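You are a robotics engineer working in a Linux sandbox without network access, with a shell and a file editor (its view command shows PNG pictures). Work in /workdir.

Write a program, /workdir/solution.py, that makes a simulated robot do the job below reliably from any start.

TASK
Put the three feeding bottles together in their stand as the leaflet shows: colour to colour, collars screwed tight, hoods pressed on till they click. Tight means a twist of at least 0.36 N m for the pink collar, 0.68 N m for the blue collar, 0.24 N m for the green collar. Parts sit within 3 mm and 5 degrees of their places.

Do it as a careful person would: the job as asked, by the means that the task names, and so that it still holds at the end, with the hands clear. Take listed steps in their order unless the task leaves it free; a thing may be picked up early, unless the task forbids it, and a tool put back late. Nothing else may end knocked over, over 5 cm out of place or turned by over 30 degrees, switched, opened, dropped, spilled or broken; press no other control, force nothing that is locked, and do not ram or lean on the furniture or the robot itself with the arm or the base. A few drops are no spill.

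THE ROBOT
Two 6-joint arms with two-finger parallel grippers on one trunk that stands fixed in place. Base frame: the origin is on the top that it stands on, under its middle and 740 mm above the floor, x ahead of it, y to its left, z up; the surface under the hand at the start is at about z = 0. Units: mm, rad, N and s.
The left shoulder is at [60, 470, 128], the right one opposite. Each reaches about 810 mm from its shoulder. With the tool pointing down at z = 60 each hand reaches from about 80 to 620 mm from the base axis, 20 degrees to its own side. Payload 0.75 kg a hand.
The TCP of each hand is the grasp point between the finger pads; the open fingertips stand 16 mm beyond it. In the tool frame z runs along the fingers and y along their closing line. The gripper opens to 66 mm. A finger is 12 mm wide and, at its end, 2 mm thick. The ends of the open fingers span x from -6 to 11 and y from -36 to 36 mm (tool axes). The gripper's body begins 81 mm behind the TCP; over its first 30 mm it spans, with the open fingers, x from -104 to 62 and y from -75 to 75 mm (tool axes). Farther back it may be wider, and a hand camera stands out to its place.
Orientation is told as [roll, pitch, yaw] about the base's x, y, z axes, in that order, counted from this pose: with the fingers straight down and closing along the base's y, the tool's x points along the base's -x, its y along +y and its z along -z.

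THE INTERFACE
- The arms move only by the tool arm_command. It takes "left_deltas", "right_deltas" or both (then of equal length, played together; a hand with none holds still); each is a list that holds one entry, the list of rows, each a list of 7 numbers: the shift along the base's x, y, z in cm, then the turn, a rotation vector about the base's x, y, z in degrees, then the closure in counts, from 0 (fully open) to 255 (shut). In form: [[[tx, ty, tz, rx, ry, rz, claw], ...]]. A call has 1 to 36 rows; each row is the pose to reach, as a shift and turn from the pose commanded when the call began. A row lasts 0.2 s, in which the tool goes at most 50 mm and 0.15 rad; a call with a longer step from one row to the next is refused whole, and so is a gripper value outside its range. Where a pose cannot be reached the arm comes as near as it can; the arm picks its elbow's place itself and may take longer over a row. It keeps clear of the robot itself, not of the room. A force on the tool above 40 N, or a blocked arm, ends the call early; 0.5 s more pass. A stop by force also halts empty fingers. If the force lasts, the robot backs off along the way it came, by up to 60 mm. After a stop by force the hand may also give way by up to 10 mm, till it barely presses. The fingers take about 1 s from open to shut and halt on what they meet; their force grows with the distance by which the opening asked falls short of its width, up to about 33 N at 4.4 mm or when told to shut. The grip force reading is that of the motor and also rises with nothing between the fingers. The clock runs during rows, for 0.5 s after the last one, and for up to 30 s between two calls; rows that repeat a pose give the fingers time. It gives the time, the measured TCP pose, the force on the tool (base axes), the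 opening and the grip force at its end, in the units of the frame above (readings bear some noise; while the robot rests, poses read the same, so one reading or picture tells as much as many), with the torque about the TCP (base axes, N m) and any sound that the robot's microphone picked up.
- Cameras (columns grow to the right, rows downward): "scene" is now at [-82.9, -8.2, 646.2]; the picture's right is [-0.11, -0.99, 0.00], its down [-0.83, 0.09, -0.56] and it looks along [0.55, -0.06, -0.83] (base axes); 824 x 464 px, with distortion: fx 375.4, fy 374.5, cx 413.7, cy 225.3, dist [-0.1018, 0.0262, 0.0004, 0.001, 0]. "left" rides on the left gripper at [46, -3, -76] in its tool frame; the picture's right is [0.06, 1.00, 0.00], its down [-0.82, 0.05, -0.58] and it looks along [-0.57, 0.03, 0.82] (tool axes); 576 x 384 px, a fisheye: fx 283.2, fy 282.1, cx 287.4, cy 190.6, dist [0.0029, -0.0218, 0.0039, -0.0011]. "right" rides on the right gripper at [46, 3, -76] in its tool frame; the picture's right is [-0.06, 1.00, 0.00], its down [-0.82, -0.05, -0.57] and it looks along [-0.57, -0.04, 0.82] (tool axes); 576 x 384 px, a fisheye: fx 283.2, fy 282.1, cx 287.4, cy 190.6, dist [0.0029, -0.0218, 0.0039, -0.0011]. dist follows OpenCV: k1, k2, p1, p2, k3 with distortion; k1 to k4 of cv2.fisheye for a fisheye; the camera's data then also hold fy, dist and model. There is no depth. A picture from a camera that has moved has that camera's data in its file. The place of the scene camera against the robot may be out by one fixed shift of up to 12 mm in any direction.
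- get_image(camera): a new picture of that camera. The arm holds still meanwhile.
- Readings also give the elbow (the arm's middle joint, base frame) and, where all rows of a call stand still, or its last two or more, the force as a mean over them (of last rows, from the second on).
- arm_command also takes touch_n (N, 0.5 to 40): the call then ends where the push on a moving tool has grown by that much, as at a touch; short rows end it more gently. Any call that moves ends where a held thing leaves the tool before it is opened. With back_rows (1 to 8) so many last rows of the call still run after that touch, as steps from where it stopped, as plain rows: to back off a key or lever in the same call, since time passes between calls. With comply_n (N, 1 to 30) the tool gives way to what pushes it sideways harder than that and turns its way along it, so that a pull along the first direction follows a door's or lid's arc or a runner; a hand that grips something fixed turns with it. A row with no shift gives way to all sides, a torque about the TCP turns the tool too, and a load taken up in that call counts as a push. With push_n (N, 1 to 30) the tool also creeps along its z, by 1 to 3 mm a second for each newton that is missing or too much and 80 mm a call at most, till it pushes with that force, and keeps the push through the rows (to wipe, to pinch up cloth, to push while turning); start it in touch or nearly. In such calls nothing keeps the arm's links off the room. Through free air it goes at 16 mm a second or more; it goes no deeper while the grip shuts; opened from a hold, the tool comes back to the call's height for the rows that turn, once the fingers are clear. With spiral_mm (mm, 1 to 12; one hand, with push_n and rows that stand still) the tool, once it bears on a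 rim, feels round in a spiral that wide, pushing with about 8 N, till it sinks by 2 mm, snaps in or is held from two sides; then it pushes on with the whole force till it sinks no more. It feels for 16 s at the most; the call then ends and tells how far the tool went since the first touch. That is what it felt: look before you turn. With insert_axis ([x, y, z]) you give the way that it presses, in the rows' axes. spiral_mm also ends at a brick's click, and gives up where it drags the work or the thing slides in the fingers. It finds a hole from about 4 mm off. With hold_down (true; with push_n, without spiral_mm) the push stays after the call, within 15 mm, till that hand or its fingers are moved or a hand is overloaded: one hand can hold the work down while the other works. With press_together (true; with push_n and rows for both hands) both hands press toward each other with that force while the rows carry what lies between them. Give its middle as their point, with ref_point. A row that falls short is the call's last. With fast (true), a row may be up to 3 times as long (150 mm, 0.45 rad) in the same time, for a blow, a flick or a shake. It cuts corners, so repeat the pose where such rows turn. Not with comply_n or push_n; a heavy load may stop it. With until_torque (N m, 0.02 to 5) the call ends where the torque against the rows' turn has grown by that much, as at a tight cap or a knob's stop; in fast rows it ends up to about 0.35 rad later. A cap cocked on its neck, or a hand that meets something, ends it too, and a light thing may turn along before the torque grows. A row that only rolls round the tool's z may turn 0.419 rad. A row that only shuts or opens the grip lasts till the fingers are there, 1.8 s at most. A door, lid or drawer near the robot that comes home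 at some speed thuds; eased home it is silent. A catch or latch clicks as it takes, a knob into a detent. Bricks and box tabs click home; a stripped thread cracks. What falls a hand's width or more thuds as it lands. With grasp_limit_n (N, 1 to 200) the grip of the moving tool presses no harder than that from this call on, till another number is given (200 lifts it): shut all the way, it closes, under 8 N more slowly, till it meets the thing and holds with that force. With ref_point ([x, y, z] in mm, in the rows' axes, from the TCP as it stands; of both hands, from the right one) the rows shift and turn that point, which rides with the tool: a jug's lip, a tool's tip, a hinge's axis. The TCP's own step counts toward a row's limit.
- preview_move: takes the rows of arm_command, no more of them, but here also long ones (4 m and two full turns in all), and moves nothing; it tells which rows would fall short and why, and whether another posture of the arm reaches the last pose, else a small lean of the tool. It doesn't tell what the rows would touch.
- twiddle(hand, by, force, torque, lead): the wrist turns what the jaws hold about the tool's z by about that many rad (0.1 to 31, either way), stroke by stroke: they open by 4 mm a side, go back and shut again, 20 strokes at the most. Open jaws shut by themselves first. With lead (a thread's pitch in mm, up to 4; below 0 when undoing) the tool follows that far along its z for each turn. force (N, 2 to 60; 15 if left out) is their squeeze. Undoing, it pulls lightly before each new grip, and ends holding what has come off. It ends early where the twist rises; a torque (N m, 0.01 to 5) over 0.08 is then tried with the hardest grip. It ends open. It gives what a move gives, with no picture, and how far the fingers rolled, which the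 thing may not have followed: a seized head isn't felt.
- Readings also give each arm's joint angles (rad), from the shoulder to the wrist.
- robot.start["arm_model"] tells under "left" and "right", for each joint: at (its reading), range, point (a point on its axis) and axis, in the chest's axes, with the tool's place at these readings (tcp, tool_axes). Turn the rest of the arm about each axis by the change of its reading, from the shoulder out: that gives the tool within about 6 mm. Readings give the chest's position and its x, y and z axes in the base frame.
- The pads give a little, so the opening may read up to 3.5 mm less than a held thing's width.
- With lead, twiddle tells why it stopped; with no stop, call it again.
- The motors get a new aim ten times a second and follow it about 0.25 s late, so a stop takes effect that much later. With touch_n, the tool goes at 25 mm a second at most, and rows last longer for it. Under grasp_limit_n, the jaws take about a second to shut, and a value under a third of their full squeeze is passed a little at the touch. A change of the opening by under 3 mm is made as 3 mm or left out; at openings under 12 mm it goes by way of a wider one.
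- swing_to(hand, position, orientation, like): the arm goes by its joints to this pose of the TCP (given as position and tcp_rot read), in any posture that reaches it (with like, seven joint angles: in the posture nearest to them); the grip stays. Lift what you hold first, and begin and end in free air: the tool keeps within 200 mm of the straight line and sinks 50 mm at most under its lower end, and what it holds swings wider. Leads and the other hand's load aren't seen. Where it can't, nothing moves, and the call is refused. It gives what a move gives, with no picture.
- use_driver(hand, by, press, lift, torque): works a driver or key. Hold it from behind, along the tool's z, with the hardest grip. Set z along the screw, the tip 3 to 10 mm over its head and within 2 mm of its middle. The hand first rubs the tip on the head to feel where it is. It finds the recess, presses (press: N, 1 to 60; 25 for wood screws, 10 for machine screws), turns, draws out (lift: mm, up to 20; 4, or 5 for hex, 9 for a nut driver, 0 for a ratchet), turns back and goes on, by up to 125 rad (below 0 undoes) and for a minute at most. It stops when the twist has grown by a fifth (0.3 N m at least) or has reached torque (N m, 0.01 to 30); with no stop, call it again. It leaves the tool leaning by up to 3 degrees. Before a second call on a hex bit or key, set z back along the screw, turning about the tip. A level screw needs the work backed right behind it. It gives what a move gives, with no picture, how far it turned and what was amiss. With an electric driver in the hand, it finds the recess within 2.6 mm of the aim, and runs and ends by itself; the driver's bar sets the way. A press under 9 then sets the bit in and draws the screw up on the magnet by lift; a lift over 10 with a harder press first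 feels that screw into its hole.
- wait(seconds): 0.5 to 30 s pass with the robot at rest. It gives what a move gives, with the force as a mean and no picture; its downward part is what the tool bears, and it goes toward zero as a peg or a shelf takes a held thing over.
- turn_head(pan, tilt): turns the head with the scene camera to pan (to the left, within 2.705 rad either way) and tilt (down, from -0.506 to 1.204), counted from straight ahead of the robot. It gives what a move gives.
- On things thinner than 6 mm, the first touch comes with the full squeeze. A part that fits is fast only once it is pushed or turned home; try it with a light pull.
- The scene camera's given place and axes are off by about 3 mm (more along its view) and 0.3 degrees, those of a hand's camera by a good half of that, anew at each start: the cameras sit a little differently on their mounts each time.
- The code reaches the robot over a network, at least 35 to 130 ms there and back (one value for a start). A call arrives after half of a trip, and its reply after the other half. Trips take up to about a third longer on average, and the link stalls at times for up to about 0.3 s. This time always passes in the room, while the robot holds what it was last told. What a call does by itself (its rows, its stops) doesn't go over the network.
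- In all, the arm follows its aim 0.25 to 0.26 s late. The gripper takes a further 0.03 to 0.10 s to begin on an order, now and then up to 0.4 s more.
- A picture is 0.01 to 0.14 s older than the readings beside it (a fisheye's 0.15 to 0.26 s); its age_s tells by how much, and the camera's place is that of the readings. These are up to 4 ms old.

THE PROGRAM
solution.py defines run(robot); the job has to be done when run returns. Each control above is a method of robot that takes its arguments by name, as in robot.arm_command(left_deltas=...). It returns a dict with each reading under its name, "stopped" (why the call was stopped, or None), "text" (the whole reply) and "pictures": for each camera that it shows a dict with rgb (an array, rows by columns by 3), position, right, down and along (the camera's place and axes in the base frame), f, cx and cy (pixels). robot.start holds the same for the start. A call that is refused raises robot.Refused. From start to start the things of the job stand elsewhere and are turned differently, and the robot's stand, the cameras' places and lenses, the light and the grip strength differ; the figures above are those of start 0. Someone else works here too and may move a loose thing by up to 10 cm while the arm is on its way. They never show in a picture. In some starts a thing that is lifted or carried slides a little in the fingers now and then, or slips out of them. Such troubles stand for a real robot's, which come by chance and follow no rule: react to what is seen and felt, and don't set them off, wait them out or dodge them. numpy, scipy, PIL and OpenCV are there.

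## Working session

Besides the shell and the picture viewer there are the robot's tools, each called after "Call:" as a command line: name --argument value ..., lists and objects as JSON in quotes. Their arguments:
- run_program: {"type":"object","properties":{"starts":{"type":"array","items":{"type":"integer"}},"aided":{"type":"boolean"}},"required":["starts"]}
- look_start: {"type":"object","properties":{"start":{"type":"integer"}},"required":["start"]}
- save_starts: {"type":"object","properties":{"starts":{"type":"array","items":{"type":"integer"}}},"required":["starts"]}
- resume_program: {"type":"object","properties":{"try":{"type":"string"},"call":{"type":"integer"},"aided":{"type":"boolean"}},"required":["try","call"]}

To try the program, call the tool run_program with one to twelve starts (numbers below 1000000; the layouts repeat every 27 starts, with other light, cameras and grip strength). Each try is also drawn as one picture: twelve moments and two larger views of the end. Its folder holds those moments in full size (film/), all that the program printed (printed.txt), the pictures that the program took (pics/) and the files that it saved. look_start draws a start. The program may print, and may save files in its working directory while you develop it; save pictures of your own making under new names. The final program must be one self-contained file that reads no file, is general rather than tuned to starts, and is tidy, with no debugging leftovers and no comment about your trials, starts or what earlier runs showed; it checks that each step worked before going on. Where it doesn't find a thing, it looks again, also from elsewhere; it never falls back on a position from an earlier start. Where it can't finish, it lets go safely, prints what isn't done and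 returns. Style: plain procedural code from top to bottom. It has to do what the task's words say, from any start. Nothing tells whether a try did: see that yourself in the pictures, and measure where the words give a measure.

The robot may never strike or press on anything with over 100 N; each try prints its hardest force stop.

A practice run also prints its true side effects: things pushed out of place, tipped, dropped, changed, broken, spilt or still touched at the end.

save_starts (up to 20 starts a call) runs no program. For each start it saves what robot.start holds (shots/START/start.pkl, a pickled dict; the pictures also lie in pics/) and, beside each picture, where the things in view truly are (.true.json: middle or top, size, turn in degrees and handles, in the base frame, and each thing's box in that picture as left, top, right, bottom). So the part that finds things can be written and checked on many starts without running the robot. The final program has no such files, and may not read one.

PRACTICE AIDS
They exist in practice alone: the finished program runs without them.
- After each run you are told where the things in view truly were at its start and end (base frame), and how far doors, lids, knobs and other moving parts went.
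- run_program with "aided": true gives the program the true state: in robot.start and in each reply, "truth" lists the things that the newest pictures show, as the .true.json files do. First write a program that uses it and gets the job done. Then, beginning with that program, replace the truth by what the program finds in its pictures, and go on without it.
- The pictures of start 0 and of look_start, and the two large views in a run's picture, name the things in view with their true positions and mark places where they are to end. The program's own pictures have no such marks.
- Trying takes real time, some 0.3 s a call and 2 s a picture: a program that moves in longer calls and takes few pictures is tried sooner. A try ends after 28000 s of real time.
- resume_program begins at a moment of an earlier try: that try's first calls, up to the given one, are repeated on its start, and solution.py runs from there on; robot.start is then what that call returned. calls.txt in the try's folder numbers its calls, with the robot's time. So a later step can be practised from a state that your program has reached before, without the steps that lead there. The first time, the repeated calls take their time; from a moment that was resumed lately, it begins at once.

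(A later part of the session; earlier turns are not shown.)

```bash
cd /workdir; cat src/p1_geom.py src/p2_motion.py
```

```text
"""Assembles three feeding bottles in their stand: bottles, teats, collars, hoods."""
from contextlib import suppress
from functools import lru_cache
from itertools import product

import cv2
import numpy as np
from scipy.optimize import linear_sum_assignment
from scipy.sparse.csgraph import dijkstra
from scipy.spatial.transform import Rotation

cv2.setNumThreads(1)

# ---------------------------------------------------------------- geometry

UP = np.array([0.0, 0.0, 1.0])
LEVEL = np.eye(3)
FINGERS_DOWN = np.diag([-1.0, 1.0, -1.0])
HANDS = ("left", "right")
OTHER = {"left": "right", "right": "left"}


def unit(v):
    return v / (np.linalg.norm(v, axis=-1, keepdims=True) + 1e-12)


def about(axis, angle):
    """Rotation matrices about a coordinate axis, for any array of angles."""
    m = np.zeros(np.shape(angle) + (3, 3))
    i, j = (axis + 1) % 3, (axis + 2) % 3
    m[..., axis, axis] = 1
    m[..., i, i] = m[..., j, j] = np.cos(angle)
    m[..., j, i] = np.sin(angle)
    m[..., i, j] = -np.sin(angle)
    return m


def turn(vector):
    return cv2.Rodrigues(np.asarray(vector, float))[0]


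def turn_vector(matrix):
    return Rotation.from_matrix(matrix).as_rotvec()


def frame_of(axis):
    """The smallest rotation that takes the vertical to this axis."""
    if axis[2] < -0.9999:
        return np.diag([1.0, -1.0, -1.0])
    k = np.array([[0, 0, axis[0]], [0, 0, axis[1]], [-axis[0], -axis[1], 0]])
    return np.eye(3) + k + k @ k / (1 + axis[2])


def lean_of(axis):
    return np.degrees(np.arccos(np.clip(axis[2], -1, 1)))


def tool_axes(heading, tilt):
    """Tool axes with the fingers leaning by tilt from straight down toward a heading (degrees)."""
    return about(2, np.radians(heading)) @ about(1, -np.radians(tilt)) @ FINGERS_DOWN


def combinations(*values):
    return [v.ravel() for v in np.meshgrid(*values, indexing="ij")]


# ---------------------------------------------------------------- the arms

UPPER_ARM, ELBOW_OFFSET, FOREARM, WRIST_TO_TCP = 305.85, 0.19596, 300.0, 199.8
JOINT_LOW = np.array([-2.6, -1.5, 0.5, -2.6, 0.22, -2.75])
JOINT_HIGH = np.array([2.6, 1.18, 2.8, 2.6, 2.08, 2.75])


def arm_model(hand, error=np.zeros(18)):
    """An arm with errors of its joints (0:6), its foot (6:12) and its camera mount (12:18)."""
    side = 1.0 if hand == "left" else -1.0
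    return {"sense": -side, "offset": error[:6], "foot": turn(error[9:12]),
            "shoulder": np.array([60.0, 470.0 * side, 128.0]) + error[6:9],
            "camera_shift": error[12:15], "camera_turn": turn(error[15:18])}


AS_READ = {hand: arm_model(hand) for hand in HANDS}
ARM = dict(AS_READ)


def forward(arm, joints):
    """TCP, tool axes, elbow and wrist for any array of joint readings."""
    q = np.moveaxis(joints + arm["offset"], -1, 0)
    waist = arm["foot"] @ about(2, arm["sense"] * q[0])
    elbow = arm["shoulder"] + (waist @ about(1, q[1] + ELBOW_OFFSET))[..., 2] * UPPER_ARM
    fore = waist @ about(1, q[1] + q[2])
    wrist = elbow + fore[..., 2] * FOREARM
    axes = fore @ about(2, arm["sense"] * q[3]) @ about(1, q[4]) @ about(2, arm["sense"] * q[5])
    return wrist + axes[..., 2] * WRIST_TO_TCP, axes, elbow, wrist


def inverse(arm, tcp, axes):
    """Joint readings for any array of poses; out of reach, the arm is stretched toward them."""
    w = (tcp - axes[..., 2] * WRIST_TO_TCP - arm["shoulder"]) @ arm["foot"]
    d = np.clip(np.linalg.norm(w, axis=-1), 50, UPPER_ARM + FOREARM - 0.01)
    waist = np.arctan2(w[..., 1], w[..., 0])
    slope = np.arctan2(np.hypot(w[..., 0], w[..., 1]), w[..., 2])
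    upper = slope - np.arccos((UPPER_ARM ** 2 + d * d - FOREARM ** 2) / (2 * UPPER_ARM * d))
    fore = slope + np.arccos((FOREARM ** 2 + d * d - UPPER_ARM ** 2) / (2 * FOREARM * d))
    m = np.swapaxes(arm["foot"] @ about(2, waist) @ about(1, fore), -1, -2) @ axes
    q = [arm["sense"] * waist, upper - ELBOW_OFFSET, fore - upper + ELBOW_OFFSET,
         arm["sense"] * np.arctan2(m[..., 1, 2], m[..., 0, 2]),
         np.arccos(np.clip(m[..., 2, 2], -1, 1)),
         arm["sense"] * np.arctan2(m[..., 2, 1], -m[..., 2, 0])]
    return np.stack(q, -1) - arm["offset"]


def joint_room(joints):
    """How far the nearest joint is from the end of the range that is used (rad)."""
    return np.minimum(joints - JOINT_LOW, JOINT_HIGH - joints).min(-1)


def jacobian(arm, joints):
    tcp, axes, elbow, wrist = forward(arm, joints)
    pivots = np.array([arm["shoulder"]] * 2 + [elbow] + [wrist] * 3)
    steps = forward(arm, joints + 1e-5 * np.eye(6))[1] @ axes.T
    spins = np.stack([steps[:, 2, 1], steps[:, 0, 2], steps[:, 1, 0]], 1) / 1e-5
    return np.vstack([np.cross(spins, tcp - pivots).T, spins.T])


# ---------------------------------------------------------------- room to move

# Balls (x, y, z, radius) that cover the hand in tool axes; a finger's y counts from its pad.
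FINGER_BALLS = np.array([
    [3.5, 0.5, 12, 4.5], [3, 2, 3, 6.5], [3, 4, -8, 8.5], [-3, 7, -21, 8.5], [10, 7, -21, 8.5],
    [-6, 11, -36, 11], [14, 11, -36, 11], [-7, 14, -53, 13], [16, 14, -53, 13], [3, 14, -68, 17]])
BODY_BALLS = np.array([
    [0, -56, -95, 23], [0, -28, -95, 23], [0, 0, -95, 23], [0, 28, -95, 23], [0, 56, -95, 23],
    [47, 0, -85, 17], [-82, 0, -105, 32], [-42, 0, -118, 24], [0, 0, -130, 36],
    [0, 0, -167, 40], [0, 0, -200, 36]])
FOREARM_BALLS = np.array([[0.87, 32], [0.73, 34], [0.59, 32], [0.45, 30], [0.31, 34], [0.17, 44], [0, 52]])
UPPER_ARM_BALLS = np.array([[295, 38], [260, 27], [230, 26], [200, 26], [170, 26], [135, 28], [40, 60]])
ON_FINGERS = 2 * len(FINGER_BALLS)


def arm_balls(hand, joints, opening, load=np.zeros((0, 4))):
    """Centres and radii of the balls that cover the fingers, the hand, the links and a load."""
    arm = ARM[hand]
    finger = FINGER_BALLS + [0, opening / 2, 0, 0]
    local = np.vstack([finger, finger * [1, -1, 1, 1], load, BODY_BALLS])
    tcp, axes, elbow, wrist = forward(arm, joints)
    elbow, wrist = elbow[..., None, :], wrist[..., None, :]
    q = np.moveaxis(joints + arm["offset"], -1, 0)
    bar = (arm["foot"] @ about(2, arm["sense"] * q[0]) @ about(1, q[1]))[..., None, :, 2]
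    centres = [tcp[..., None, :] + local[:, :3] @ np.swapaxes(axes, -1, -2),
               elbow + FOREARM_BALLS[:, :1] * (wrist - elbow),
               arm["shoulder"] + UPPER_ARM_BALLS[:, :1] * bar]
    radii = [local[:, 3], FOREARM_BALLS[:, 1], UPPER_ARM_BALLS[:, 1]]
    return np.concatenate(centres, -2), np.concatenate(radii)


def cylinder_distances(points, cylinders):
    """Distance from each point to the nearest of some cylinders: rows of centre, axis, radius, half length."""
    flat = points.reshape(-1, 3).astype(np.float32).T
    square, least = np.sum(flat ** 2, 0), np.full(flat.shape[1], 1e6, np.float32)
    for row in cylinders.astype(np.float32):
        centre, axis = row[:3], row[3:6]
        along = axis @ flat - axis @ centre
        out = np.sqrt(np.maximum(square - (2 * centre) @ flat + centre @ centre - along ** 2, 0)) - row[6]
        least = np.minimum(least, np.maximum(out, 0) ** 2 + np.maximum(np.abs(along) - row[7], 0) ** 2)
    return np.sqrt(least).reshape(points.shape[:-1])


def box_distances(points, box):
    centre, axes, half = box
    d = np.abs((points - centre) @ axes) - half
    return np.linalg.norm(np.maximum(d, 0), axis=-1) + np.minimum(d.max(-1), 0)


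def ball_gaps(centres, radii, others, other_radii):
    """The least gap between each set of balls and one other set."""
    square = np.sum(centres ** 2, -1)[..., None] - 2 * centres @ others.T + np.sum(others ** 2, 1)
    return (np.sqrt(np.maximum(square, 0)) - radii[:, None] - other_radii).min((-1, -2))


# ---------------------------------------------------------------- moving the arms

STIFFNESS = np.array([43, 265, 227, 10.5, 37, 10.4]) * 1000     # N mm per rad
OUT_OF_REACH = "out of reach"
READING = {}    # the newest readings
COMMAND = {}    # per hand: the joints last commanded
CLAW = {}       # per hand: the closure last commanded
SLIDING = {}    # per hand: the way each joint last moved
TRIM = {}       # per hand: the fine correction in force
ADRIFT = set()  # the hands whose command is known only roughly, since a stop
SOUNDS = []     # what the microphone has picked up


def read_pose(hand):
    axes = Rotation.from_euler("xyz", READING[hand + "_tcp_rot"]).as_matrix() @ FINGERS_DOWN
    return np.array(READING[hand + "_position"], float), axes


def joints_at(hand, tcp, axes):
    """The joint readings, sharpened by a pose read with them."""
    q = np.delete(np.array(READING[hand + "_joint angles"], float), 2)
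    p, r = forward(AS_READ[hand], q)[:2]
    weight = np.array([0.01, 0.01, 0.01, 1, 1, 1])
    j = jacobian(AS_READ[hand], q) * weight[:, None]
    miss = np.concatenate([tcp - p, turn_vector(axes @ r.T)]) * weight
    return q + np.linalg.solve(j.T @ j + np.eye(6), j.T @ miss)


def joints_now(hand):
    return joints_at(hand, *read_pose(hand))


def pose_now(hand):
    return forward(ARM[hand], joints_now(hand))[:2]


def opening_now(hand):
    return READING[hand + "_width"]


def claw_for(opening):
    return float(np.clip((66 - opening) / 0.26, 0, 255))


def joint_lag(hand, joints):
    """By how much the soft joints sag, and half the band within which friction holds them."""
    tcp, _, _, wrist = forward(AS_READ[hand], joints)
    reach = np.linalg.norm(((tcp + wrist) / 2 - AS_READ[hand]["shoulder"])[..., :2], axis=-1)
    load = ((reach - 100) / 520)[..., None]
    sag = np.array([0, -0.002, -0.0097, 0, -0.0016, 0]) + load * [0, -0.022, 0, 0, 0, 0]
    return sag, np.array([0.0054, 0, 0.008, 0.0036, 0.0024, 0.0063]) + load * [0, 0.0145, 0, 0, 0, 0]


def with_lead(hand, path, force=None):
    """Joint commands under which the arm follows a path, and presses with a force if given."""
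    sag, band = joint_lag(hand, path)
    commands, last = path + sag + TRIM[hand], joints_now(hand)
    for i, q in enumerate(path):
        moves = np.abs(q - last) > 0.0015
        SLIDING[hand] = np.where(moves, np.sign(q - last), SLIDING[hand])
        last = np.where(moves, q, last)
        commands[i] += SLIDING[hand] * band[i]
        if force is not None:
            commands[i] += np.broadcast_to(force, (len(path), 3))[i] @ jacobian(ARM[hand], q)[:3] / STIFFNESS
    return commands


def step_sizes(hand, path, shift, swing):
    """The steps of a joint path, in units of the given shift (mm) or swing (rad) of the tool."""
    tcp, axes = forward(AS_READ[hand], path)[:2]
    cosine = (np.sum(axes[1:] * axes[:-1], (1, 2)) - 1) / 2
    return np.max([np.linalg.norm(np.diff(tcp, axis=0), axis=1) / shift,
                   np.arccos(np.clip(cosine, -1, 1)) / swing,
                   np.abs(np.diff(path, axis=0)).max(1) / (1.6 * swing)], 0)


def resample(rows, places):
    return np.stack([np.interp(places, np.arange(len(rows)), c) for c in rows.T], 1)


def paced(hand, corners, shift=42, swing=0.13):
    """Rows along a joint path, at most this shift and swing apart and gentle at both ends."""
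    fine = resample(np.array(corners), np.linspace(0, len(corners) - 1, 12 * len(corners) - 11))
    gone = np.concatenate([[0], np.cumsum(step_sizes(hand, fine, shift, swing) + 1e-9)])
    n = int(gone[-1] + 2.3)
    pace = np.minimum(1, np.minimum(0.5 * np.arange(1, n + 1), 0.36 * np.arange(n, 0, -1)))
    return resample(fine, np.interp(np.cumsum(pace) / pace.sum() * gone[-1], gone, np.arange(len(fine))))


def drive(robot, commands, rest=1, claws=None, **options):
    """Plays joint commands on one hand or both; gives the reason if they ended early."""
    n = max(len(c) for c in commands.values()) + rest
    paths = {h: resample(np.vstack([COMMAND[h], c]), np.arange(n + 1)) for h, c in commands.items()}
    places = np.arange(n + 1.0)
    for _ in range(3):
        sizes = np.max([step_sizes(h, resample(p, places), 47, 0.142) for h, p in paths.items()], 0)
        places = np.hstack([0] + [np.linspace(a, b, int(size) + 2)[1:] for a, b, size in zip(places, places[1:], sizes)])
    for chunk in np.array_split(places[1:], (len(places) + 34) // 36):
        rows = {}
        for hand, path in paths.items():
            tcp, axes = forward(AS_READ[hand], np.vstack([COMMAND[hand], resample(path, chunk)]))[:2]
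            claw = [CLAW[hand] if claws is None else claws[min(int(np.ceil(c)), len(claws)) - 1] for c in chunk]
            rows[hand + "_deltas"] = [np.column_stack([
                (tcp[1:] - tcp[0]) / 10, np.degrees(turn_vector(axes[1:] @ axes[0].T)), claw]).tolist()]
        reply = robot.arm_command(**rows, **options)
        READING.update(reply)
        SOUNDS.append(str(reply.get("heard") or ""))
        for hand, path in paths.items():
            COMMAND[hand], CLAW[hand] = resample(path, chunk[-1:])[0], rows[hand + "_deltas"][0][-1][6]
        if reply["stopped"] or OUT_OF_REACH in reply["text"]:
            for hand in HANDS if reply["stopped"] else paths:
                COMMAND[hand] = joints_now(hand)
                ADRIFT.add(hand)
            return reply["stopped"] or OUT_OF_REACH
    return None


def command_anew(robot, hand, joints):
    """Sends an arm to nearby joints by an absolute command, on which later shifts can build."""
    command = with_lead(hand, joints[None])[0]
    tcp, axes = forward(AS_READ[hand], command)[:2]
    angles = Rotation.from_matrix(axes @ FINGERS_DOWN).as_euler("xyz")
    with suppress(robot.Refused):
        READING.update(robot.swing_to(hand=hand, position=tcp.tolist(), orientation=angles.tolist(),
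                                      like=list(READING[hand + "_joint angles"])))
        COMMAND[hand] = command
        ADRIFT.discard(hand)


def line_to(hand, tcp, axes, step=8):
    """The joints along a straight line from the hand's pose to the given one."""
    p, r = pose_now(hand)
    swing = turn_vector(axes @ r.T)
    n = int(max(np.linalg.norm(tcp - p) / step, np.linalg.norm(swing) / 0.05)) + 1
    t = np.arange(n + 1)[:, None] / n
    return inverse(ARM[hand], p + t * (tcp - p), Rotation.from_rotvec(t * swing).as_matrix() @ r)


def glide(robot, hand, tcp, axes, step=16, rest=1):
    """Moves the hand straight to a pose."""
    return drive(robot, {hand: with_lead(hand, paced(hand, line_to(hand, tcp, axes), step))}, rest)


def nudge(robot, hand, change, rows=1):
    """Turns some joints a little from the command in force, and leaves the others as they are."""
    change = change * (np.abs(change) > 0.001)
    way = np.where(change != 0, np.sign(change), SLIDING[hand])
    start = COMMAND[hand] + 0.85 * (way - SLIDING[hand]) * joint_lag(hand, joints_now(hand))[1]
    SLIDING[hand] = way
    return drive(robot, {hand: np.linspace(start, start + change, rows + 1)[1:]})


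def settle(robot, hand, point, target, within, tries):
    """Brings a point that rides with the tool to a target, mainly by the light wrist joints; gives the miss."""
    for attempt in range(tries + 1):
        q = joints_now(hand)
        tcp, axes = forward(ARM[hand], q)[:2]
        miss = target - tcp - axes @ point
        if attempt == tries or (np.linalg.norm(miss[:2]) < within and abs(miss[2]) < 2.5):
            return miss
        j = jacobian(ARM[hand], q)
        j = j[:3] + np.cross(j[3:].T, axes @ point).T
        freedom = np.array([0.5 if np.linalg.norm(miss[:2]) > 3 else 0, 0, 0.6, 1, 1, 0])
        j = j * freedom
        change = freedom * (j.T @ np.linalg.solve(j @ j.T + 400 * np.eye(3), np.clip(miss, -8, 8)))
        TRIM[hand] = TRIM[hand] + change
        nudge(robot, hand, change)


def set_grip(robot, hand, claw, limit=200):
    CLAW[hand] = claw
    return drive(robot, {hand: COMMAND[hand][None]}, grasp_limit_n=limit)


def wake(robot):
    """Gives both arms a known command, a little above where they are."""
    for hand in HANDS:
        COMMAND[hand], CLAW[hand], SLIDING[hand], TRIM[hand] = joints_now(hand), 0, np.zeros(6), np.zeros(6)
        ADRIFT.add(hand)
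        command_anew(robot, hand, inverse(AS_READ[hand], read_pose(hand)[0] + 5 * UP, FINGERS_DOWN))
```

```bash
cd /workdir; cat src/p5_plan.py
```

```text
# ---------------------------------------------------------------- planning

PARTS = ("bottle", "teat", "collar", "hood")    # in the leaflet's order
GRIP_POINT = np.array([3.0, 0.0, 8.0])          # the middle of the pads, in tool axes
APPROACH = 70                                   # how far a hand comes and goes along its fingers
GRIP_HEIGHT = {"ring": 17, "bottle": 86, "teat": 23.5, "collar": 11, "hood": 15}
OPENING = {"ring": 22, "bottle": 66, "teat": 46, "collar": 66, "hood": 66}
LIFT = {"ring": 80, "bottle": 52, "teat": 45, "collar": 62, "hood": 55}
SEAT = {"bottle": 0, "teat": 119, "collar": 117.5, "hood": 128}     # above the ring's foot
THREAD_DEPTH, THREAD_TURN = 6, 760              # mm and degrees from laid on to tight

# Cylinders (radius, from, to) that cover a thing at rest; circles of balls (spread, height, radius) in the hand.
BULK = {"ring": [(32, 0, 22), (50, -10, 0)], "bottle": [(27, 0, 104), (20.5, 104, 125)],
        "teat": [(20.2, 0, 9), (14.6, 9, 27), (6, 27, 46)], "collar": [(27.5, 0, 23)],
        "hood": [(27, 0, 36), (21, 36, 48.5)]}
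LOAD = {"ring": [(28, 6, 24)], "bottle": [(13, 13, 15), (0, 42, 29), (0, 76, 29), (0, 106, 24)],
        "teat": [(10, 7, 11), (0, 32, 15)], "collar": [(14, 11.5, 14)], "hood": [(13, 13, 15), (0, 26, 26)]}
NO_LOAD = np.zeros((0, 4))
HELD = {hand: [] for hand in HANDS}     # what a hand carries: each thing, with its foot and axis in tool axes
CHANCE = np.random.default_rng(1)


def without(things, some):
    return [t for t in things if not any(t is s for s in some)]


def rings():
    """The stand's rings, from one end to the other."""
    found = sorted((t for t in THINGS if t["kind"] == "ring"), key=name_of)
    if len(found) == 3:
        middle = min(found, key=lambda t: sum(np.linalg.norm(t["foot"] - o["foot"]) for o in found))
        found = without(found, [middle])
        found.insert(1, middle)
    return found


def ring_of(colour):
    return next(ring for ring in rings() if ring["colour"] == colour)


def stack_of(colour, things=THINGS):
    """The parts that are seated over a ring, from the bottom up."""
    return sorted((t for t in things if t["ring"] == colour), key=lambda t: PARTS.index(t["kind"]))


def carried():
    return [thing for hand in HANDS for thing, _, _ in HELD[hand]]


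def loose_parts():
    return without([t for t in THINGS if t["kind"] != "ring" and not t["ring"]], carried())


def seat_of(kind, ring):
    """A part as it sits in its place over a ring."""
    return {"kind": kind, "colour": "latex" if kind == "teat" else ring["colour"],
            "foot": ring["foot"] + SEAT[kind] * UP, "axis": UP, "ring": ring["colour"]}


def filled(stand, last="collar"):
    """The stand with all parts in it up to a kind."""
    return stand + [seat_of(kind, ring) for ring in stand for kind in PARTS[:PARTS.index(last) + 1]]


def obstacles(things):
    rows = [[*(t["foot"] + t["axis"] * (low + high) / 2), *t["axis"], radius, (high - low) / 2]
            for t in things for radius, low, high in BULK[t["kind"]]]
    return np.array(rows + ROOM["cloth"]).reshape(-1, 8)


def load_balls(hand):
    rows = [[*(foot + frame_of(axis) @ [spread * np.cos(a), spread * np.sin(a), height]), radius]
            for thing, foot, axis in HELD[hand] for spread, height, radius in LOAD[thing["kind"]]
            for a in np.arange(6 if spread else 1) * np.pi / 3]
    return np.array(rows).reshape(-1, 4)


def clearance(centres, radii, things, floor_weight):
    """The least gap between each set of balls and the things and the room."""
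    gaps = cylinder_distances(centres, obstacles(things))
    for box in ("leaflet", "easel"):
        gaps = np.minimum(gaps, box_distances(centres, ROOM[box]) - 8)
    floor = np.minimum(centres[..., 2], box_distances(centres, ROOM["mat"]))
    return np.minimum(gaps - radii, floor_weight * (floor - radii)).min(-1)


def stations(hand, tcp, axes, lift):
    """The joints at a grip, on the way to it, and lifted from it."""
    back = APPROACH * axes[..., 2]
    places = [tcp, tcp - back / 2, tcp - back] + [tcp + share * lift * UP for share in (0.5, 1) if lift]
    return inverse(ARM[hand], np.array(places), axes)


def rate_grips(hand, tcp, axes, opening, lift, things, touched, least=2):
    """How well a hand can come to each of some poses and lift from there; 0 where it can't."""
    joints = stations(hand, tcp, axes, lift)
    room, gap = joint_room(joints).min(0) + 0.01 * (2 - least), np.full(len(tcp), 22.0)
    for station in joints:
        left = (room > 0) & (gap > least)
        if left.any():
            centres, radii = arm_balls(hand, station[left], opening)
            gap[left] = np.min([gap[left], clearance(centres, radii, without(things, touched), 3), np.min(
                cylinder_distances(centres[:, ON_FINGERS:], obstacles(touched)) - radii[ON_FINGERS:], 1)], 0)
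    return (room > 0) * (gap > least) * (12 * np.log1p(np.maximum(gap, 0) / 4) + 25 * np.clip(room, 0, 0.3))


def is_over(thing, other):
    return np.linalg.norm((middle_of(thing) - other["foot"])[:2]) < 25


def rate_at(hand, place, tcp, axes, things, least=2):
    """Rates grips on a part at this place, where the fingers may come near it and the parts under it."""
    touched = [place] + [t for t in things if t["ring"] and is_over(place, t)]
    return rate_grips(hand, tcp, axes, OPENING[place["kind"]], LIFT[place["kind"]], things, touched, least)


TILTS, HEADINGS = np.arange(-22.5, 151, 7.5), np.arange(0, 360, 7.5)
GRIPS = tool_axes(*combinations(TILTS, HEADINGS)[::-1])     # relative to an upright part


def grip_tcp(thing, axes):
    return thing["foot"] + thing["axis"] * GRIP_HEIGHT[thing["kind"]] - axes @ GRIP_POINT


def grip_table(hand, place, things):
    """The rating of each grip on a part, by tilt and heading against its axis."""
    axes = frame_of(place["axis"]) @ GRIPS
    return rate_at(hand, place, grip_tcp(place, axes), axes, things).reshape(len(TILTS), -1)


def best_link(thing, goal, things):
    """Merit, hand and tool axes of the best grip that takes a part from where it is to a goal."""
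    best, link = 0, (0, None, None)
    for hand in HANDS:
        here = grip_table(hand, thing, things)
        if here.any():
            a, b = here.max(1), grip_table(hand, goal, without(things, [thing])).max(1)
            merit = a * b / (a + b + 1e-9) * (1 - np.abs(TILTS - 20) / 250)
            liking = merit * np.where(TILTS > 38, 0.7, 1)
            i = liking.argmax()
            if liking[i] > best:
                best, link = liking[i], (merit[i], hand, frame_of(thing["axis"]) @ GRIPS[i * len(HEADINGS) + here[i].argmax()])
    return link


def placing_pose(hand, goal, thing, foot, axis):
    """The best TCP and tool axes that bring a part, which sits so in the hand, to a goal; None if there are none."""
    axes = frame_of(goal["axis"]) @ about(2, np.radians(HEADINGS)) @ frame_of(axis).T
    merit = rate_at(hand, goal, goal["foot"] - axes @ foot, axes, without(THINGS, [thing]))
    best = axes[merit.argmax()]
    return (goal["foot"] - best @ foot, best) if merit.any() else None


def watching_joints(hand, seat, poses):
    """Joints with which a hand's camera shows a seat from the side, clear of the other hand's poses; or None."""
    other, target = OTHER[hand], seat["foot"] + 35 * UP
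    centres, radii = arm_balls(other, np.vstack([joints_now(other)] + [stations(other, *pose, 60) for pose in poses]), 66)
    headings, tilts, distances = combinations(ARM[hand]["sense"] * np.arange(34, 147, 14), [18, 30, 42], [220, 270, 330])
    axes = tool_axes(headings, tilts)
    tcp = target - distances[:, None] * (axes @ unit(np.array([-1, 0, 1]))) - axes @ MOUNT[hand][0]
    joints = np.vstack([joints_now(hand), inverse(ARM[hand], tcp, axes)])
    tcp, axes = forward(ARM[hand], joints)[:2]
    rays = target - tcp - axes @ MOUNT[hand][0]
    x, y, z = np.einsum("ni,nij->jn", unit(rays), axes)
    balls = arm_balls(hand, joints, 66)
    gaps = np.minimum(clearance(*balls, without(THINGS, carried()), 0.6),
                      ball_gaps(*balls, centres.reshape(-1, 3), np.tile(radii, len(centres))) - 15)
    gaps[0] += 6
    across = unit(np.cross(UP, rings()[2]["foot"] - rings()[0]["foot"]))
    merit = (unit(rays) @ across) ** 2 / np.maximum(np.linalg.norm(rays, axis=1), 240) * np.r_[1.45, np.ones(len(tilts))]
    merit *= (np.abs(np.degrees(np.arctan2(-x, z)) - 45) < 15) & (np.abs(y) < 0.45) & (gaps > 22) & (joint_room(joints) > 0.05)
    return joints[merit.argmax()] if merit.any() else None


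def off_stand(points, stand):
    """Level distance from the line between the outer rings."""
    a, b = stand[0]["foot"][:2], stand[2]["foot"][:2]
    along = np.clip((points[..., :2] - a) @ (b - a) / np.sum((b - a) ** 2), 0, 1)
    return np.linalg.norm(points[..., :2] - a - along[..., None] * (b - a), axis=-1)


def free_places(thing, stand, axes, hands):
    """Places on the mat where these hands can let a part wait with one of some axes; the best first."""
    spots = np.column_stack(combinations(np.arange(330, 641, 15.0), np.arange(-450, 451, 15.0), [MAT_TOP + 20]))
    others = obstacles(without(THINGS, [thing]))
    others[:, 6] += 0.15 * others[:, 7]
    room = cylinder_distances(spots, others)
    reach = np.min([np.linalg.norm(spots - ARM[hand]["shoulder"], axis=1) for hand in hands], 0)
    merit = (np.minimum(room, 85) + 0.5 * np.minimum(off_stand(spots, stand), 210)
             - 0.03 * np.linalg.norm(spots - thing["foot"], axis=1) - 0.08 * np.abs(spots[:, 0] - 470))
    merit *= (on_mat(spots) > 34) & (off_stand(spots, stand) > 105) & (room > 42) & (reach < 740)
    merit *= (np.linalg.norm((spots - middle_of(thing))[:, :2], axis=1) > 30) & (off_stand(spots, rings()) > 105)
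    places = []
    while merit.max() > 0 and len(places) < 24:
        spot = spots[merit.argmax()]
        merit *= np.linalg.norm(spots - spot, axis=1) > 44
        for axis in axes:
            foot = spot - axis * HEIGHT[thing["kind"]] / 2
            foot[2] = MAT_TOP - lowest_point(thing["kind"], axis)
            places.append({"kind": thing["kind"], "colour": thing["colour"], "foot": foot, "axis": axis, "ring": None})
    return places


def is_vacant(place):
    return cylinder_distances(hull_points(place), obstacles(without(THINGS, carried()))).min() > 4


def reaches_seat(place, part, stand):
    """Whether a part can be taken from a place straight to a seat in this stand when its turn comes."""
    kind = part["kind"]
    later = filled(stand, kind) + [t for t in without(loose_parts(), [part]) if PARTS.index(t["kind"]) >= PARTS.index(kind)]
    return any(best_link(place, seat_of(kind, ring), later)[0] > 4
               for ring in stand if part.get("for", part["colour"]) in (ring["colour"], "latex"))


def waiting_place(part, stand, lying=False):
    """A place to which a part can be moved now, upright or on its side, and from which it gets to its seat."""
    hands = [hand for hand in HANDS if grip_table(hand, part, THINGS).any()]
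    axes = postures(part["kind"], True)[2::3] if lying else [UP]
    for place in free_places(part, stand, axes, hands) if hands else ():
        if best_link(part, place, THINGS)[0] > 3 and reaches_seat(place, part, stand):
            return place
    return None


def bearing(hand, point):
    x, y, _ = point - ARM[hand]["shoulder"]
    return np.degrees(np.arctan2(y, x))


def screw_plan(ring, things):
    """How one hand holds a bottle while the other turns its collar: the turner's tilt, first heading and stroke."""
    touched = stack_of(ring["colour"], things)
    best, plan = 0, None
    for turner in HANDS:
        holder = OTHER[turner]
        tilts, headings = combinations([4, 11, 18, 25, 32], bearing(turner, ring["foot"]) + np.arange(-110, 111, 5))
        axes = tool_axes(headings, tilts)
        tcp = ring["foot"] + (SEAT["collar"] + 8) * UP - axes @ GRIP_POINT
        joints = inverse(ARM[turner], tcp, axes)
        usable = (rate_grips(turner, tcp, axes, 66, 0, things, touched) > 10) & (joints[:, 1] < 1.13) & (joints[:, 2] > 0.6)
        if not usable.any():
            continue
        turning = arm_balls(turner, joints[usable], 66)
        leans, ways, heights = combinations([58, 67, 76, 85], bearing(holder, ring["foot"]) + np.arange(-60, 61, 6), [46, 58, 70, 82])
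        hold_axes = tool_axes(ways, leans)
        hold_tcp = ring["foot"] + heights[:, None] * UP - hold_axes @ GRIP_POINT
        merit = rate_grips(holder, hold_tcp, hold_axes, 66, 0, things, touched)
        for i in np.argsort(-merit * (1 + 0.3 * np.sin(np.arange(len(merit)) ** 2)))[:min(20, np.sum(merit > 0))]:
            free = usable.copy()
            free[usable] = ball_gaps(*turning, *arm_balls(holder, inverse(ARM[holder], hold_tcp[i], hold_axes[i]), 54)) > 10
            runs = free.reshape(5, -1).astype(int)
            for k in range(1, runs.shape[1]):
                runs[:, k] *= runs[:, k - 1] + 1
            strokes = 5 * (runs.ravel() - 1)
            worth = (strokes >= 20) * (np.minimum(strokes, 110) + 0.01 * strokes - 0.6 * tilts + 2.5 * merit[i])
            j = worth.argmax()
            if worth[j] > best:
                stroke = min(strokes[j], 110)
                best, plan = worth[j], {"turner": turner, "tilt": tilts[j], "stroke": stroke,
                                        "first": headings[j] - (strokes[j] - stroke) / 2,
                                        "hold_axes": hold_axes[i], "hold_height": heights[i], "hold_merit": merit[i]}
    return plan


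def fit_for_work(stand, demand):
    """Whether both hands have room to work on all three bottles in a stand that stands so."""
    for ring in sorted(stand, key=lambda r: -r["foot"][0]):
        plan = screw_plan(ring, filled(stand))
        if not plan or plan["stroke"] < 55 * demand or plan["hold_merit"] < 15 * demand:
            return False
        tables = [grip_table(hand, seat_of("collar", ring), filled(stand)) for hand in HANDS]
        if min(np.sum(table.max(1) > 10) for table in tables) < 3 * demand:
            return False
    return True


def in_the_way(part, stand):
    """Whether a part lies where the stand is to go, or couldn't be brought to its seat there."""
    return (stand[1] is not rings()[1] and off_stand(hull_points(part), stand).min() < 60) or not reaches_seat(part, part, stand)


def stand_places():
    """Places for the stand, lengthwise between the arms, each with a guess at the trouble it brings."""
    parts = np.array([[t["foot"] + t["axis"] * HEIGHT[t["kind"]] * share for share in (0.2, 0.8)] for t in loose_parts()])
    found = []
    for x, y, yaw in product((450, 462, 478, 500), (-110, -85, -60, -35, 35, 60, 85, 110), range(-30, 31, 10)):
        feet = np.array([x, y, PLATE_TOP]) + np.outer([-85, 0, 85], about(2, np.radians(yaw))[:, 0])
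        if on_mat(feet).min() > 14 and box_distances(feet, ROOM["leaflet"]).min() > 58:
            stand = [dict(ring, foot=foot) for ring, foot in zip(rings(), feet)]
            crowding = np.sum(np.clip((120 - off_stand(parts.reshape(-1, 2, 3), stand).min(1)) / 35, 0, 1))
            found.append((crowding + (x - 450) / 50 + abs(abs(feet[2, 1]) - 48) / 30 + abs(yaw) / 50, stand))
    return sorted(found, key=lambda f: f[0])


def best_stand_place():
    """The stand as it had best stand: fit for work, within reach, and with the fewest parts to move first."""
    least, best, weighed = 99, None, 0
    for guess, stand in stand_places():
        if weighed >= 8 and least < 3 or weighed >= 20 or least < 0.3 * guess:
            break
        if fit_for_work(stand, 1):
            weighed += 1
            for goal in (stand, [dict(ring, foot=other["foot"]) for ring, other in zip(stand, stand[::-1])]):
                trouble = 0.3 * guess + (0 if stand_link(goal)[0] > 5 else 7)
                for part in loose_parts():
                    if trouble < least and in_the_way(part, goal):
                        trouble += 1 if trouble + 1 >= least or waiting_place(part, goal) else 4
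                if trouble < least:
                    least, best = trouble, goal
    return best


def stand_link(goal):
    """Merit, hand and the two poses for carrying the stand to a goal by the wall of its middle ring."""
    stand = rings()
    headings, tilts, sides = combinations(np.arange(0, 360, 10), [-15, 0, 10, 20, 30], [-30, 30])
    axes = tool_axes(headings, tilts)
    tcp = grip_tcp(stand[1], axes) + sides[:, None] * axes[..., 1]
    yaws = [np.arctan2(*(s[2]["foot"] - s[0]["foot"])[1::-1]) for s in (stand, goal)]
    rotation = about(2, yaws[1] - yaws[0])
    end = goal[1]["foot"] + (tcp - stand[1]["foot"]) @ rotation.T, rotation @ axes
    staying = [t for t in loose_parts() if off_stand(hull_points(t), goal).min() >= 60]
    best = 0, None, None, None
    for hand in HANDS:
        a = rate_grips(hand, tcp, axes, OPENING["ring"], LIFT["ring"], staying + stand, [stand[1]])
        b = rate_grips(hand, *end, OPENING["ring"], LIFT["ring"], staying + goal, [goal[1]])
        merit = a * b / (a + b + 1e-9) * (1 - np.abs(tilts - 10) / 100)
        i = merit.argmax()
        if merit[i] > best[0]:
            best = merit[i], hand, (tcp[i], axes[i]), (end[0][i], end[1][i])
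    return best


def travel_gaps(hand, joints):
    """The room around an arm on its way, with what it carries."""
    balls = arm_balls(hand, joints, opening_now(hand) if HELD[hand] else 66, load_balls(hand))
    other = arm_balls(OTHER[hand], joints_now(OTHER[hand]), 66)
    return np.minimum(clearance(*balls, without(THINGS, carried()), 0.6), ball_gaps(*balls, *other) - 8)


def route(hand, goal):
    """Corners of a free way from the arm's joints to others; None if none is found."""
    arm, ends = ARM[hand], np.array([joints_now(hand), goal])
    tcp, axes = forward(arm, ends)[:2]
    inward = unit((arm["shoulder"] - tcp) * [1, 1, 0])
    nodes = [inverse(arm, tcp + rise * UP + pull * inward - back * axes[..., 2], axes)
             for rise, pull, back in product((0, 40, 100, 180), (0, 60, 150), (0, 60))][1:]
    nodes.append(ends[0] + CHANCE.random((40, 6)) * (ends[1] - ends[0]) + CHANCE.normal([0, -0.35, 0, 0, 0, 0], 0.2, (40, 6)))
    nodes = np.vstack([ends, np.clip(np.vstack(nodes), JOINT_LOW, JOINT_HIGH)])
    gaps = travel_gaps(hand, nodes)
    places, turned = forward(arm, nodes)[:2]
    swings = np.arccos(np.clip((np.einsum("aij,bij->ab", turned, turned) - 1) / 2, -1, 1))
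    cost = (np.hypot(np.linalg.norm(places - places[:, None], axis=2) / 42, swings / 0.13)
            + np.abs(nodes - nodes[:, None]).max(2) + 1 + np.maximum(30 - gaps, 0) / 10)
    cost[:, gaps < min(gaps[:2].min(), 14)] = np.inf
    free = set()
    for _ in range(400):
        before = dijkstra(cost, indices=0, return_predecessors=True)[1]
        if before[1] < 0:
            break
        way = [1]
        while way[0] != 0:
            way.insert(0, before[way[0]])
        for a, b in zip(way, way[1:]):
            if (a, b) not in free:
                joints = np.linspace(nodes[a], nodes[b], int(4 * cost[a, b]))
                away = np.linalg.norm(forward(arm, joints)[0][:, None] - tcp, axis=2)
                if np.any(travel_gaps(hand, joints) < np.minimum((gaps[:2] - 2 + 0.12 * away).min(1), 16)):
                    cost[a, b] = np.inf
                    break
                free.add((a, b))
        else:
            return nodes[way]
    return None
```

```bash
cd /workdir; sed -n 1,330p src/p6_skills.py
```

```text
# ---------------------------------------------------------------- keeping track

SURVEY = [(290, 470, 235, 0, -5), (400, 430, 225, 45, 0), (480, 340, 215, -5, 10), (400, 330, 200, 20, 28),
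          (320, 290, 235, -35, -5), (520, 290, 215, -110, 8), (470, 215, 235, -140, -6), (420, 190, 215, -55, 0),
          (370, 220, 200, -80, 30)]     # x, y, z, heading and tilt for the left hand; mirrored for the right
PARKED = (310, 440, 235, -65, 3)
WIDTH = {"ring": 4.5, "bottle": 52, "teat": 23, "collar": 54.3, "hood": 53}     # as read when gripped
SQUEEZE = {"ring": 200, "bottle": 200, "teat": 12, "collar": 200, "hood": 22}
CATCH = {"bottle": 22, "teat": 6, "collar": 10.5, "hood": 6}        # how far over its seat a part can hang up
SEATED = {"bottle": 9, "teat": 4.5, "collar": 6.5, "hood": 3.6}     # how high its rim may seem when it is in
HELD_SPREAD = [2.2, 0.7, 2.2, 0.7, 2.5, 0.7]    # a held part can slide along the pads and swing between them


class Setback(Exception):
    """A step didn't work; the job goes on from what is seen then."""


def mirrored(hand, pose):
    x, y, z, heading, tilt = pose
    side = 1 if hand == "left" else -1
    return np.array([x, side * y, z], float), tool_axes(side * heading, tilt)


def survey(robot):
    """Looks at the table from many sides, to find all things and the errors of arms and cameras."""
    READING.update(robot.start)
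    for hand in HANDS:
        (tcp, axes), (place, view_axes) = read_pose(hand), told_pose(robot.start["pictures"][hand])
        MOUNT[hand] = (place - tcp) @ axes, axes.T @ view_axes
    wake(robot)
    READING.update(robot.turn_head(pan=0.0, tilt=0.9))
    views = []
    for step, poses in enumerate(zip((0, 4, 8, 7, 6, 5, 3, 2, 1), range(9))):
        goals = {hand: inverse(ARM[hand], *mirrored(hand, SURVEY[i])) for hand, i in zip(HANDS, poses)}
        drive(robot, {hand: with_lead(hand, paced(hand, [joints_now(hand), goals[hand]])) for hand in HANDS}, rest=2)
        views += [take_view(robot, camera) for camera in ("scene",) * (step < 2) + HANDS]
    calibrate(views)


def forget(*things):
    THINGS[:] = without(THINGS, things)


def as_held(thing, tcp, axes):
    return thing, (thing["foot"] - tcp) @ axes, thing["axis"] @ axes


def hold(hand, things):
    """Notes how things sit in a hand."""
    HELD[hand] = [as_held(thing, *pose_now(hand)) for thing in things]


def track_held(hand):
    tcp, axes = pose_now(hand)
    for thing, foot, axis in HELD[hand]:
        thing.update(foot=tcp + axes @ foot, axis=axes @ axis)
        if thing["kind"] == "teat":
            thing["squash"] = LEVEL - np.clip(1 - opening_now(hand) / 29, 0, 0.3) * np.outer(axes[:, 1], axes[:, 1])


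def best_fit(things, views, spread, axes, guesses):
    """Fits a body from the first guess (a shift and a turn) on, till one fits well; gives the support."""
    start, best = [dict(t) for t in things], (-1, None)
    pivot = np.mean([t["foot"] + t["axis"] * GRIP_HEIGHT[t["kind"]] for t in things], 0)
    for shift, swing in guesses:
        for thing, was in zip(things, start):
            thing.update(was)
        move_things(things, np.array(shift, float), turn(np.radians(swing)), pivot)
        trial = [dict(view) for view in views]
        adjust([(things, spread, axes)], trial, (5, 3, 2))
        score = support(things, trial)[0]
        if score > best[0] + 0.08:
            best = score, [dict(t) for t in things]
        if score > 0.62:
            break
    for thing, fitted in zip(things, best[1] if best[0] > 0.3 else start):
        thing.update(fitted)
    return best[0]


STAY = [((0, 0, 0), (0, 0, 0))]


def follow_stand(views, scene):
    """Fits the stand, with what is in it, to new pictures, and seeks it if it has been moved."""
    group = without([t for t in THINGS if t["kind"] == "ring" or t["ring"]], carried())
    if len(group) < 3 or support(group, views)[1] < 0.5:
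        return
    spread = [2, 2, 0.2, 0.05, 0.05, 1]
    if best_fit(group, views, spread, LEVEL, STAY) > 0.45:
        return
    guesses, pivot = [], np.mean([t["foot"] for t in group], 0)
    for yaw in range(-40, 41, 5):
        moved = [dict(t) for t in group]
        move_things(moved, np.zeros(3), about(2, np.radians(yaw)), pivot)
        before, THINGS[:] = list(THINGS), without(THINGS, group) + moved
        merit = slide_to_colours(scene, moved, 120)
        THINGS[:] = before
        guesses.append((merit, (np.mean([t["foot"] for t in moved], 0) - pivot, (0, 0, yaw))))
    guesses = STAY + [guess for _, guess in sorted(guesses, key=lambda g: -g[0])[:3]]
    if best_fit(group, views, [6, 6, 0.2, 0.05, 0.05, 4], LEVEL, guesses) < 0.3:
        if len(group) == 3:
            forget(*group)
        raise Setback("the stand isn't where it was")


def fit_on_seat(part, views):
    """Fits a part that may sit in its seat, hang above it or be perched on it askew; gives the support."""
    catch = CATCH[part["kind"]] * UP
    askew = [(0.6 * catch, (12 * np.cos(a), 12 * np.sin(a), 0)) for a in np.arange(6) * np.pi / 3]
    return best_fit([part], views, [2, 2, 2, 3, 3, 0.1], LEVEL, STAY + [(catch, (0, 0, 0))] + askew)


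def seek(views):
    """Looks for missing things, standing or fallen, on the table and on top of the stacks."""
    for ring in rings():
        for kind in PARTS[len(stack_of(ring["colour"])):][:1]:
            part = dict(seat_of(kind, ring), ring=None, unsure=True)
            if (kind, part["colour"]) in missing() and not any(is_over(t, ring) for t in loose_parts()):
                if fit_on_seat(part, views) > 0.55 and support([part], views)[1] > 0.2:
                    THINGS.append(part)
    search(views, fallen=True)


def find_again(part, views):
    """Seeks a loose part afresh; gives it as it is found, and takes the finding out of THINGS again."""
    others = without(THINGS, [part])
    forget(part)
    seek(views)
    found = [t for t in without(THINGS, others) if name_of(t) == name_of(part)]
    nearest = sorted(found, key=lambda t: np.linalg.norm(middle_of(t) - middle_of(part)))[:1]
    forget(*nearest)
    THINGS.append(part)
    return nearest[0] if nearest else None


def look(robot, hand):
    """Takes pictures with a hand, the head and the other hand, and follows up whatever has been moved."""
    track_held(hand)
    views = [take_view(robot, camera) for camera in (hand, "scene", OTHER[hand])]
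    views[1]["play"] = views[2]["play"] = 2.5
    follow_stand(views, views[1])
    for part in loose_parts():
        score, seen = support([part], views[1:2])
        if seen > 0.25 and score > 0.55:
            part["shown"] = True
        elif seen > 0.3 and score < 0.22 and part.get("shown") and support([part], views)[0] < 0.4:
            found = find_again(part, views)
            if found and np.linalg.norm(middle_of(found) - middle_of(part)) > 8:
                part.update(found)
    return views


def refit(part, views):
    """Measures a loose part from close by."""
    spread = np.clip(rest_body(part)[1], [0, 0, 1.5, 0, 0, 0], [4, 4, 1.5, 3, 3, 3])
    score = best_fit([part], views, spread, LEVEL, STAY)
    if min(score, support([part], views[:1])[0]) < 0.42 or part.get("unsure"):
        found = find_again(part, views)
        if found:
            part.update(found, unsure=np.linalg.norm(middle_of(found) - views[0]["place"]) > 230)
        elif not (part.get("unsure") and score > 0.6):
            forget(part)
            raise Setback(f"the {name_of(part)} isn't where it was")


def check_hold(hand, view):
    """Measures how the carried part sits in the fingers, where it may have slid; whether the picture shows it."""
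    part, axes = HELD[hand][0][0], pose_now(hand)[1]
    if opening_now(hand) < 0.4 * WIDTH[part["kind"]]:
        raise Setback(f"the {name_of(part)} has slipped out")
    guesses = STAY + [(-drop * UP, swing * axes[:, 1]) for drop, swing in
                      ((6, 0), (0, 12), (0, -12), (12, 0), (6, 14), (6, -14), (0, 26), (0, -26), (20, 0))]
    score = best_fit([part], [view], HELD_SPREAD, axes, guesses)
    hold(hand, [part])
    return score > 0.3


def check_stack(colour, views):
    """Makes sure that what was last put over a ring is still there."""
    for top in stack_of(colour)[-1:]:
        score, seen = support([top], views)
        if seen > 0.6 and score < 0.2 and fit_on_seat(dict(top), views) < 0.4:
            forget(top)
            raise Setback(f"the {name_of(top)} has gone from its seat")


def seat_seen(part, colour, views, spread, axes):
    """Fits a part together with what it goes onto; gives its seat as these pictures show it."""
    base = without(stack_of(colour), [part]) or [ring_of(colour)]
    kept = [dict(thing) for thing in base]
    adjust([([part], spread, axes), (base, [3, 3, 2, 0.7, 0.7, 0.01], LEVEL)], [dict(v) for v in views], (4, 3, 2))
    seat = dict(seat_of(part["kind"], ring_of(colour)), foot=base[0]["foot"] + base[0]["axis"] * SEAT[part["kind"]])
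    for thing, was in zip(base, kept):
        thing.update(was)
    return seat


def sits_in(part, seat, slack):
    """Whether a part is in its seat, going by the highest point of its rim."""
    off = part["foot"] - seat["foot"]
    rim = off[2] + RADIUS[part["kind"]] * np.radians(lean_of(part["axis"]))
    return off[2] > -7 and rim < SEATED[part["kind"]] + slack and np.linalg.norm(off[:2]) < 5 + slack


def check_seated(part, colour, views):
    """Finds from pictures whether a part that is not held sits in its seat, and notes it if so."""
    seated = sits_in(part, seat_seen(part, colour, views, [2, 2, 2, 3, 3, 0.1], LEVEL), 0.8)
    part.update(seat_of(part["kind"], ring_of(colour)) if seated else {"ring": None})
    return seated


# ---------------------------------------------------------------- moving about

def unless_stopped(reason):
    if reason:
        raise Setback(reason)


def travel(robot, hand, tcp, axes, first_try=True):
    """Moves a hand to a pose by a free way, for which the other hand may have to give way."""
    goal, other = inverse(ARM[hand], tcp, axes), OTHER[hand]
    apart = ball_gaps(*arm_balls(hand, goal, 66), *arm_balls(other, joints_now(other), 60))
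    corners = route(hand, goal) if apart > 3 else None
    if corners is None and first_try and not CLAW[other]:
        travel(robot, other, *mirrored(other, PARKED), False)
        return travel(robot, hand, tcp, axes, False)
    if corners is None:
        raise Setback(f"no free way for the {hand} arm")
    TRIM[hand], CLAW[hand] = np.zeros(6), CLAW[hand] if HELD[hand] else 0
    if hand in ADRIFT:
        command_anew(robot, hand, joints_now(hand))
    unless_stopped(drive(robot, {hand: with_lead(hand, paced(hand, corners))}, rest=2))
    place, turned = pose_now(hand)
    if hand in ADRIFT or np.linalg.norm(place - tcp) > 8 or np.linalg.norm(turn_vector(turned @ axes.T)) > 0.045:
        command_anew(robot, hand, goal)
    if np.linalg.norm(pose_now(hand)[0] - tcp) > 25:
        raise Setback(f"the {hand} arm is held up")


def park(robot, hand):
    tcp, axes = mirrored(hand, PARKED)
    if np.linalg.norm(pose_now(hand)[0] - tcp) > 20:
        travel(robot, hand, tcp, axes)


def stand_by(robot, hand, goal, poses):
    """Keeps a hand clear of some poses of the other; it watches what is put on top of a bottle."""
    joints = watching_joints(hand, goal, poses) if goal["ring"] and goal["kind"] != "bottle" else None
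    if joints is None:
        park(robot, hand)
    elif np.abs(joints - joints_now(hand)).max() > 0.03:
        travel(robot, hand, *forward(ARM[hand], joints)[:2])


def come_near(robot, hand, tcp, axes):
    """Brings a hand to where its approach to a pose begins, and looks from there."""
    travel(robot, hand, tcp - APPROACH * axes[:, 2], axes)
    return look(robot, hand)


def reach_in(robot, hand, tcp, axes, opening):
    CLAW[hand] = claw_for(opening)
    unless_stopped(glide(robot, hand, tcp, axes, rest=0))
    if np.linalg.norm(settle(robot, hand, GRIP_POINT, tcp + axes @ GRIP_POINT, 1.6, 2)) > 7:
        raise Setback(f"something is in the {hand} hand's way")


def close_on(robot, hand, kind, squeeze):
    set_grip(robot, hand, 255, squeeze)
    if abs(opening_now(hand) - WIDTH[kind]) > (4 if kind == "teat" else 3):
        set_grip(robot, hand, 255, squeeze)
    if abs(opening_now(hand) - WIDTH[kind]) > (7 if kind == "teat" else 3.5):
        raise Setback(f"the {hand} hand didn't get hold of the {kind}")


def let_go(robot, hand, opening=66):
    """Opens a hand and draws it back along its fingers."""
    track_held(hand)
    for thing, _, _ in HELD[hand]:
        thing.pop("squash", None)
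    HELD[hand] = []
    set_grip(robot, hand, claw_for(opening))
    tcp, axes = pose_now(hand)
    glide(robot, hand, tcp - APPROACH * axes[:, 2] + 2 * UP, axes)


def lift(robot, hand, height):
    tcp, axes = pose_now(hand)
    unless_stopped(glide(robot, hand, tcp + height * UP, axes))
    track_held(hand)


# ---------------------------------------------------------------- handling things

def pick_up(robot, hand, part, axes):
    """Takes a loose part, from where the approach begins, and lifts it."""
    reach_in(robot, hand, grip_tcp(part, axes), axes, OPENING[part["kind"]])
    part["from"] = {key: part[key] for key in ("kind", "colour", "foot", "axis", "ring")}
    close_on(robot, hand, part["kind"], SQUEEZE[part["kind"]])
    tcp, axes = pose_now(hand)
    part["foot"] = part["foot"] + axes[:, 1] * ((tcp - grip_tcp(part, axes)) @ axes[:, 1])
    hold(hand, [part])
    lift(robot, hand, LIFT[part["kind"]])
    check_hold(hand, take_view(robot, hand))


def sight(robot, hand, goal):
    """Measures the carried part against its goal; gives the goal as it now is."""
    views = look(robot, hand)
    part, seen = HELD[hand][0][0], check_hold(hand, views[0])
    if not goal["ring"]:
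        return goal
    if not seen:
        raise Setback(f"can't see how the {name_of(part)} sits in the hand")
    if part["foot"][2] > goal["foot"][2] + 30:
        check_stack(goal["ring"], views)
    seat = seat_seen(part, goal["ring"], views, HELD_SPREAD, pose_now(hand)[1])
    hold(hand, [part])
    return seat


def is_lined_up(part, goal):
    return np.linalg.norm((part["foot"] - goal["foot"])[:2]) < 10 and part["axis"] @ goal["axis"] > 0.99


def hover_over(robot, hand, goal):
    """Carries the part to above its goal, also if the stand is moved meanwhile; gives the goal as it then is."""
```

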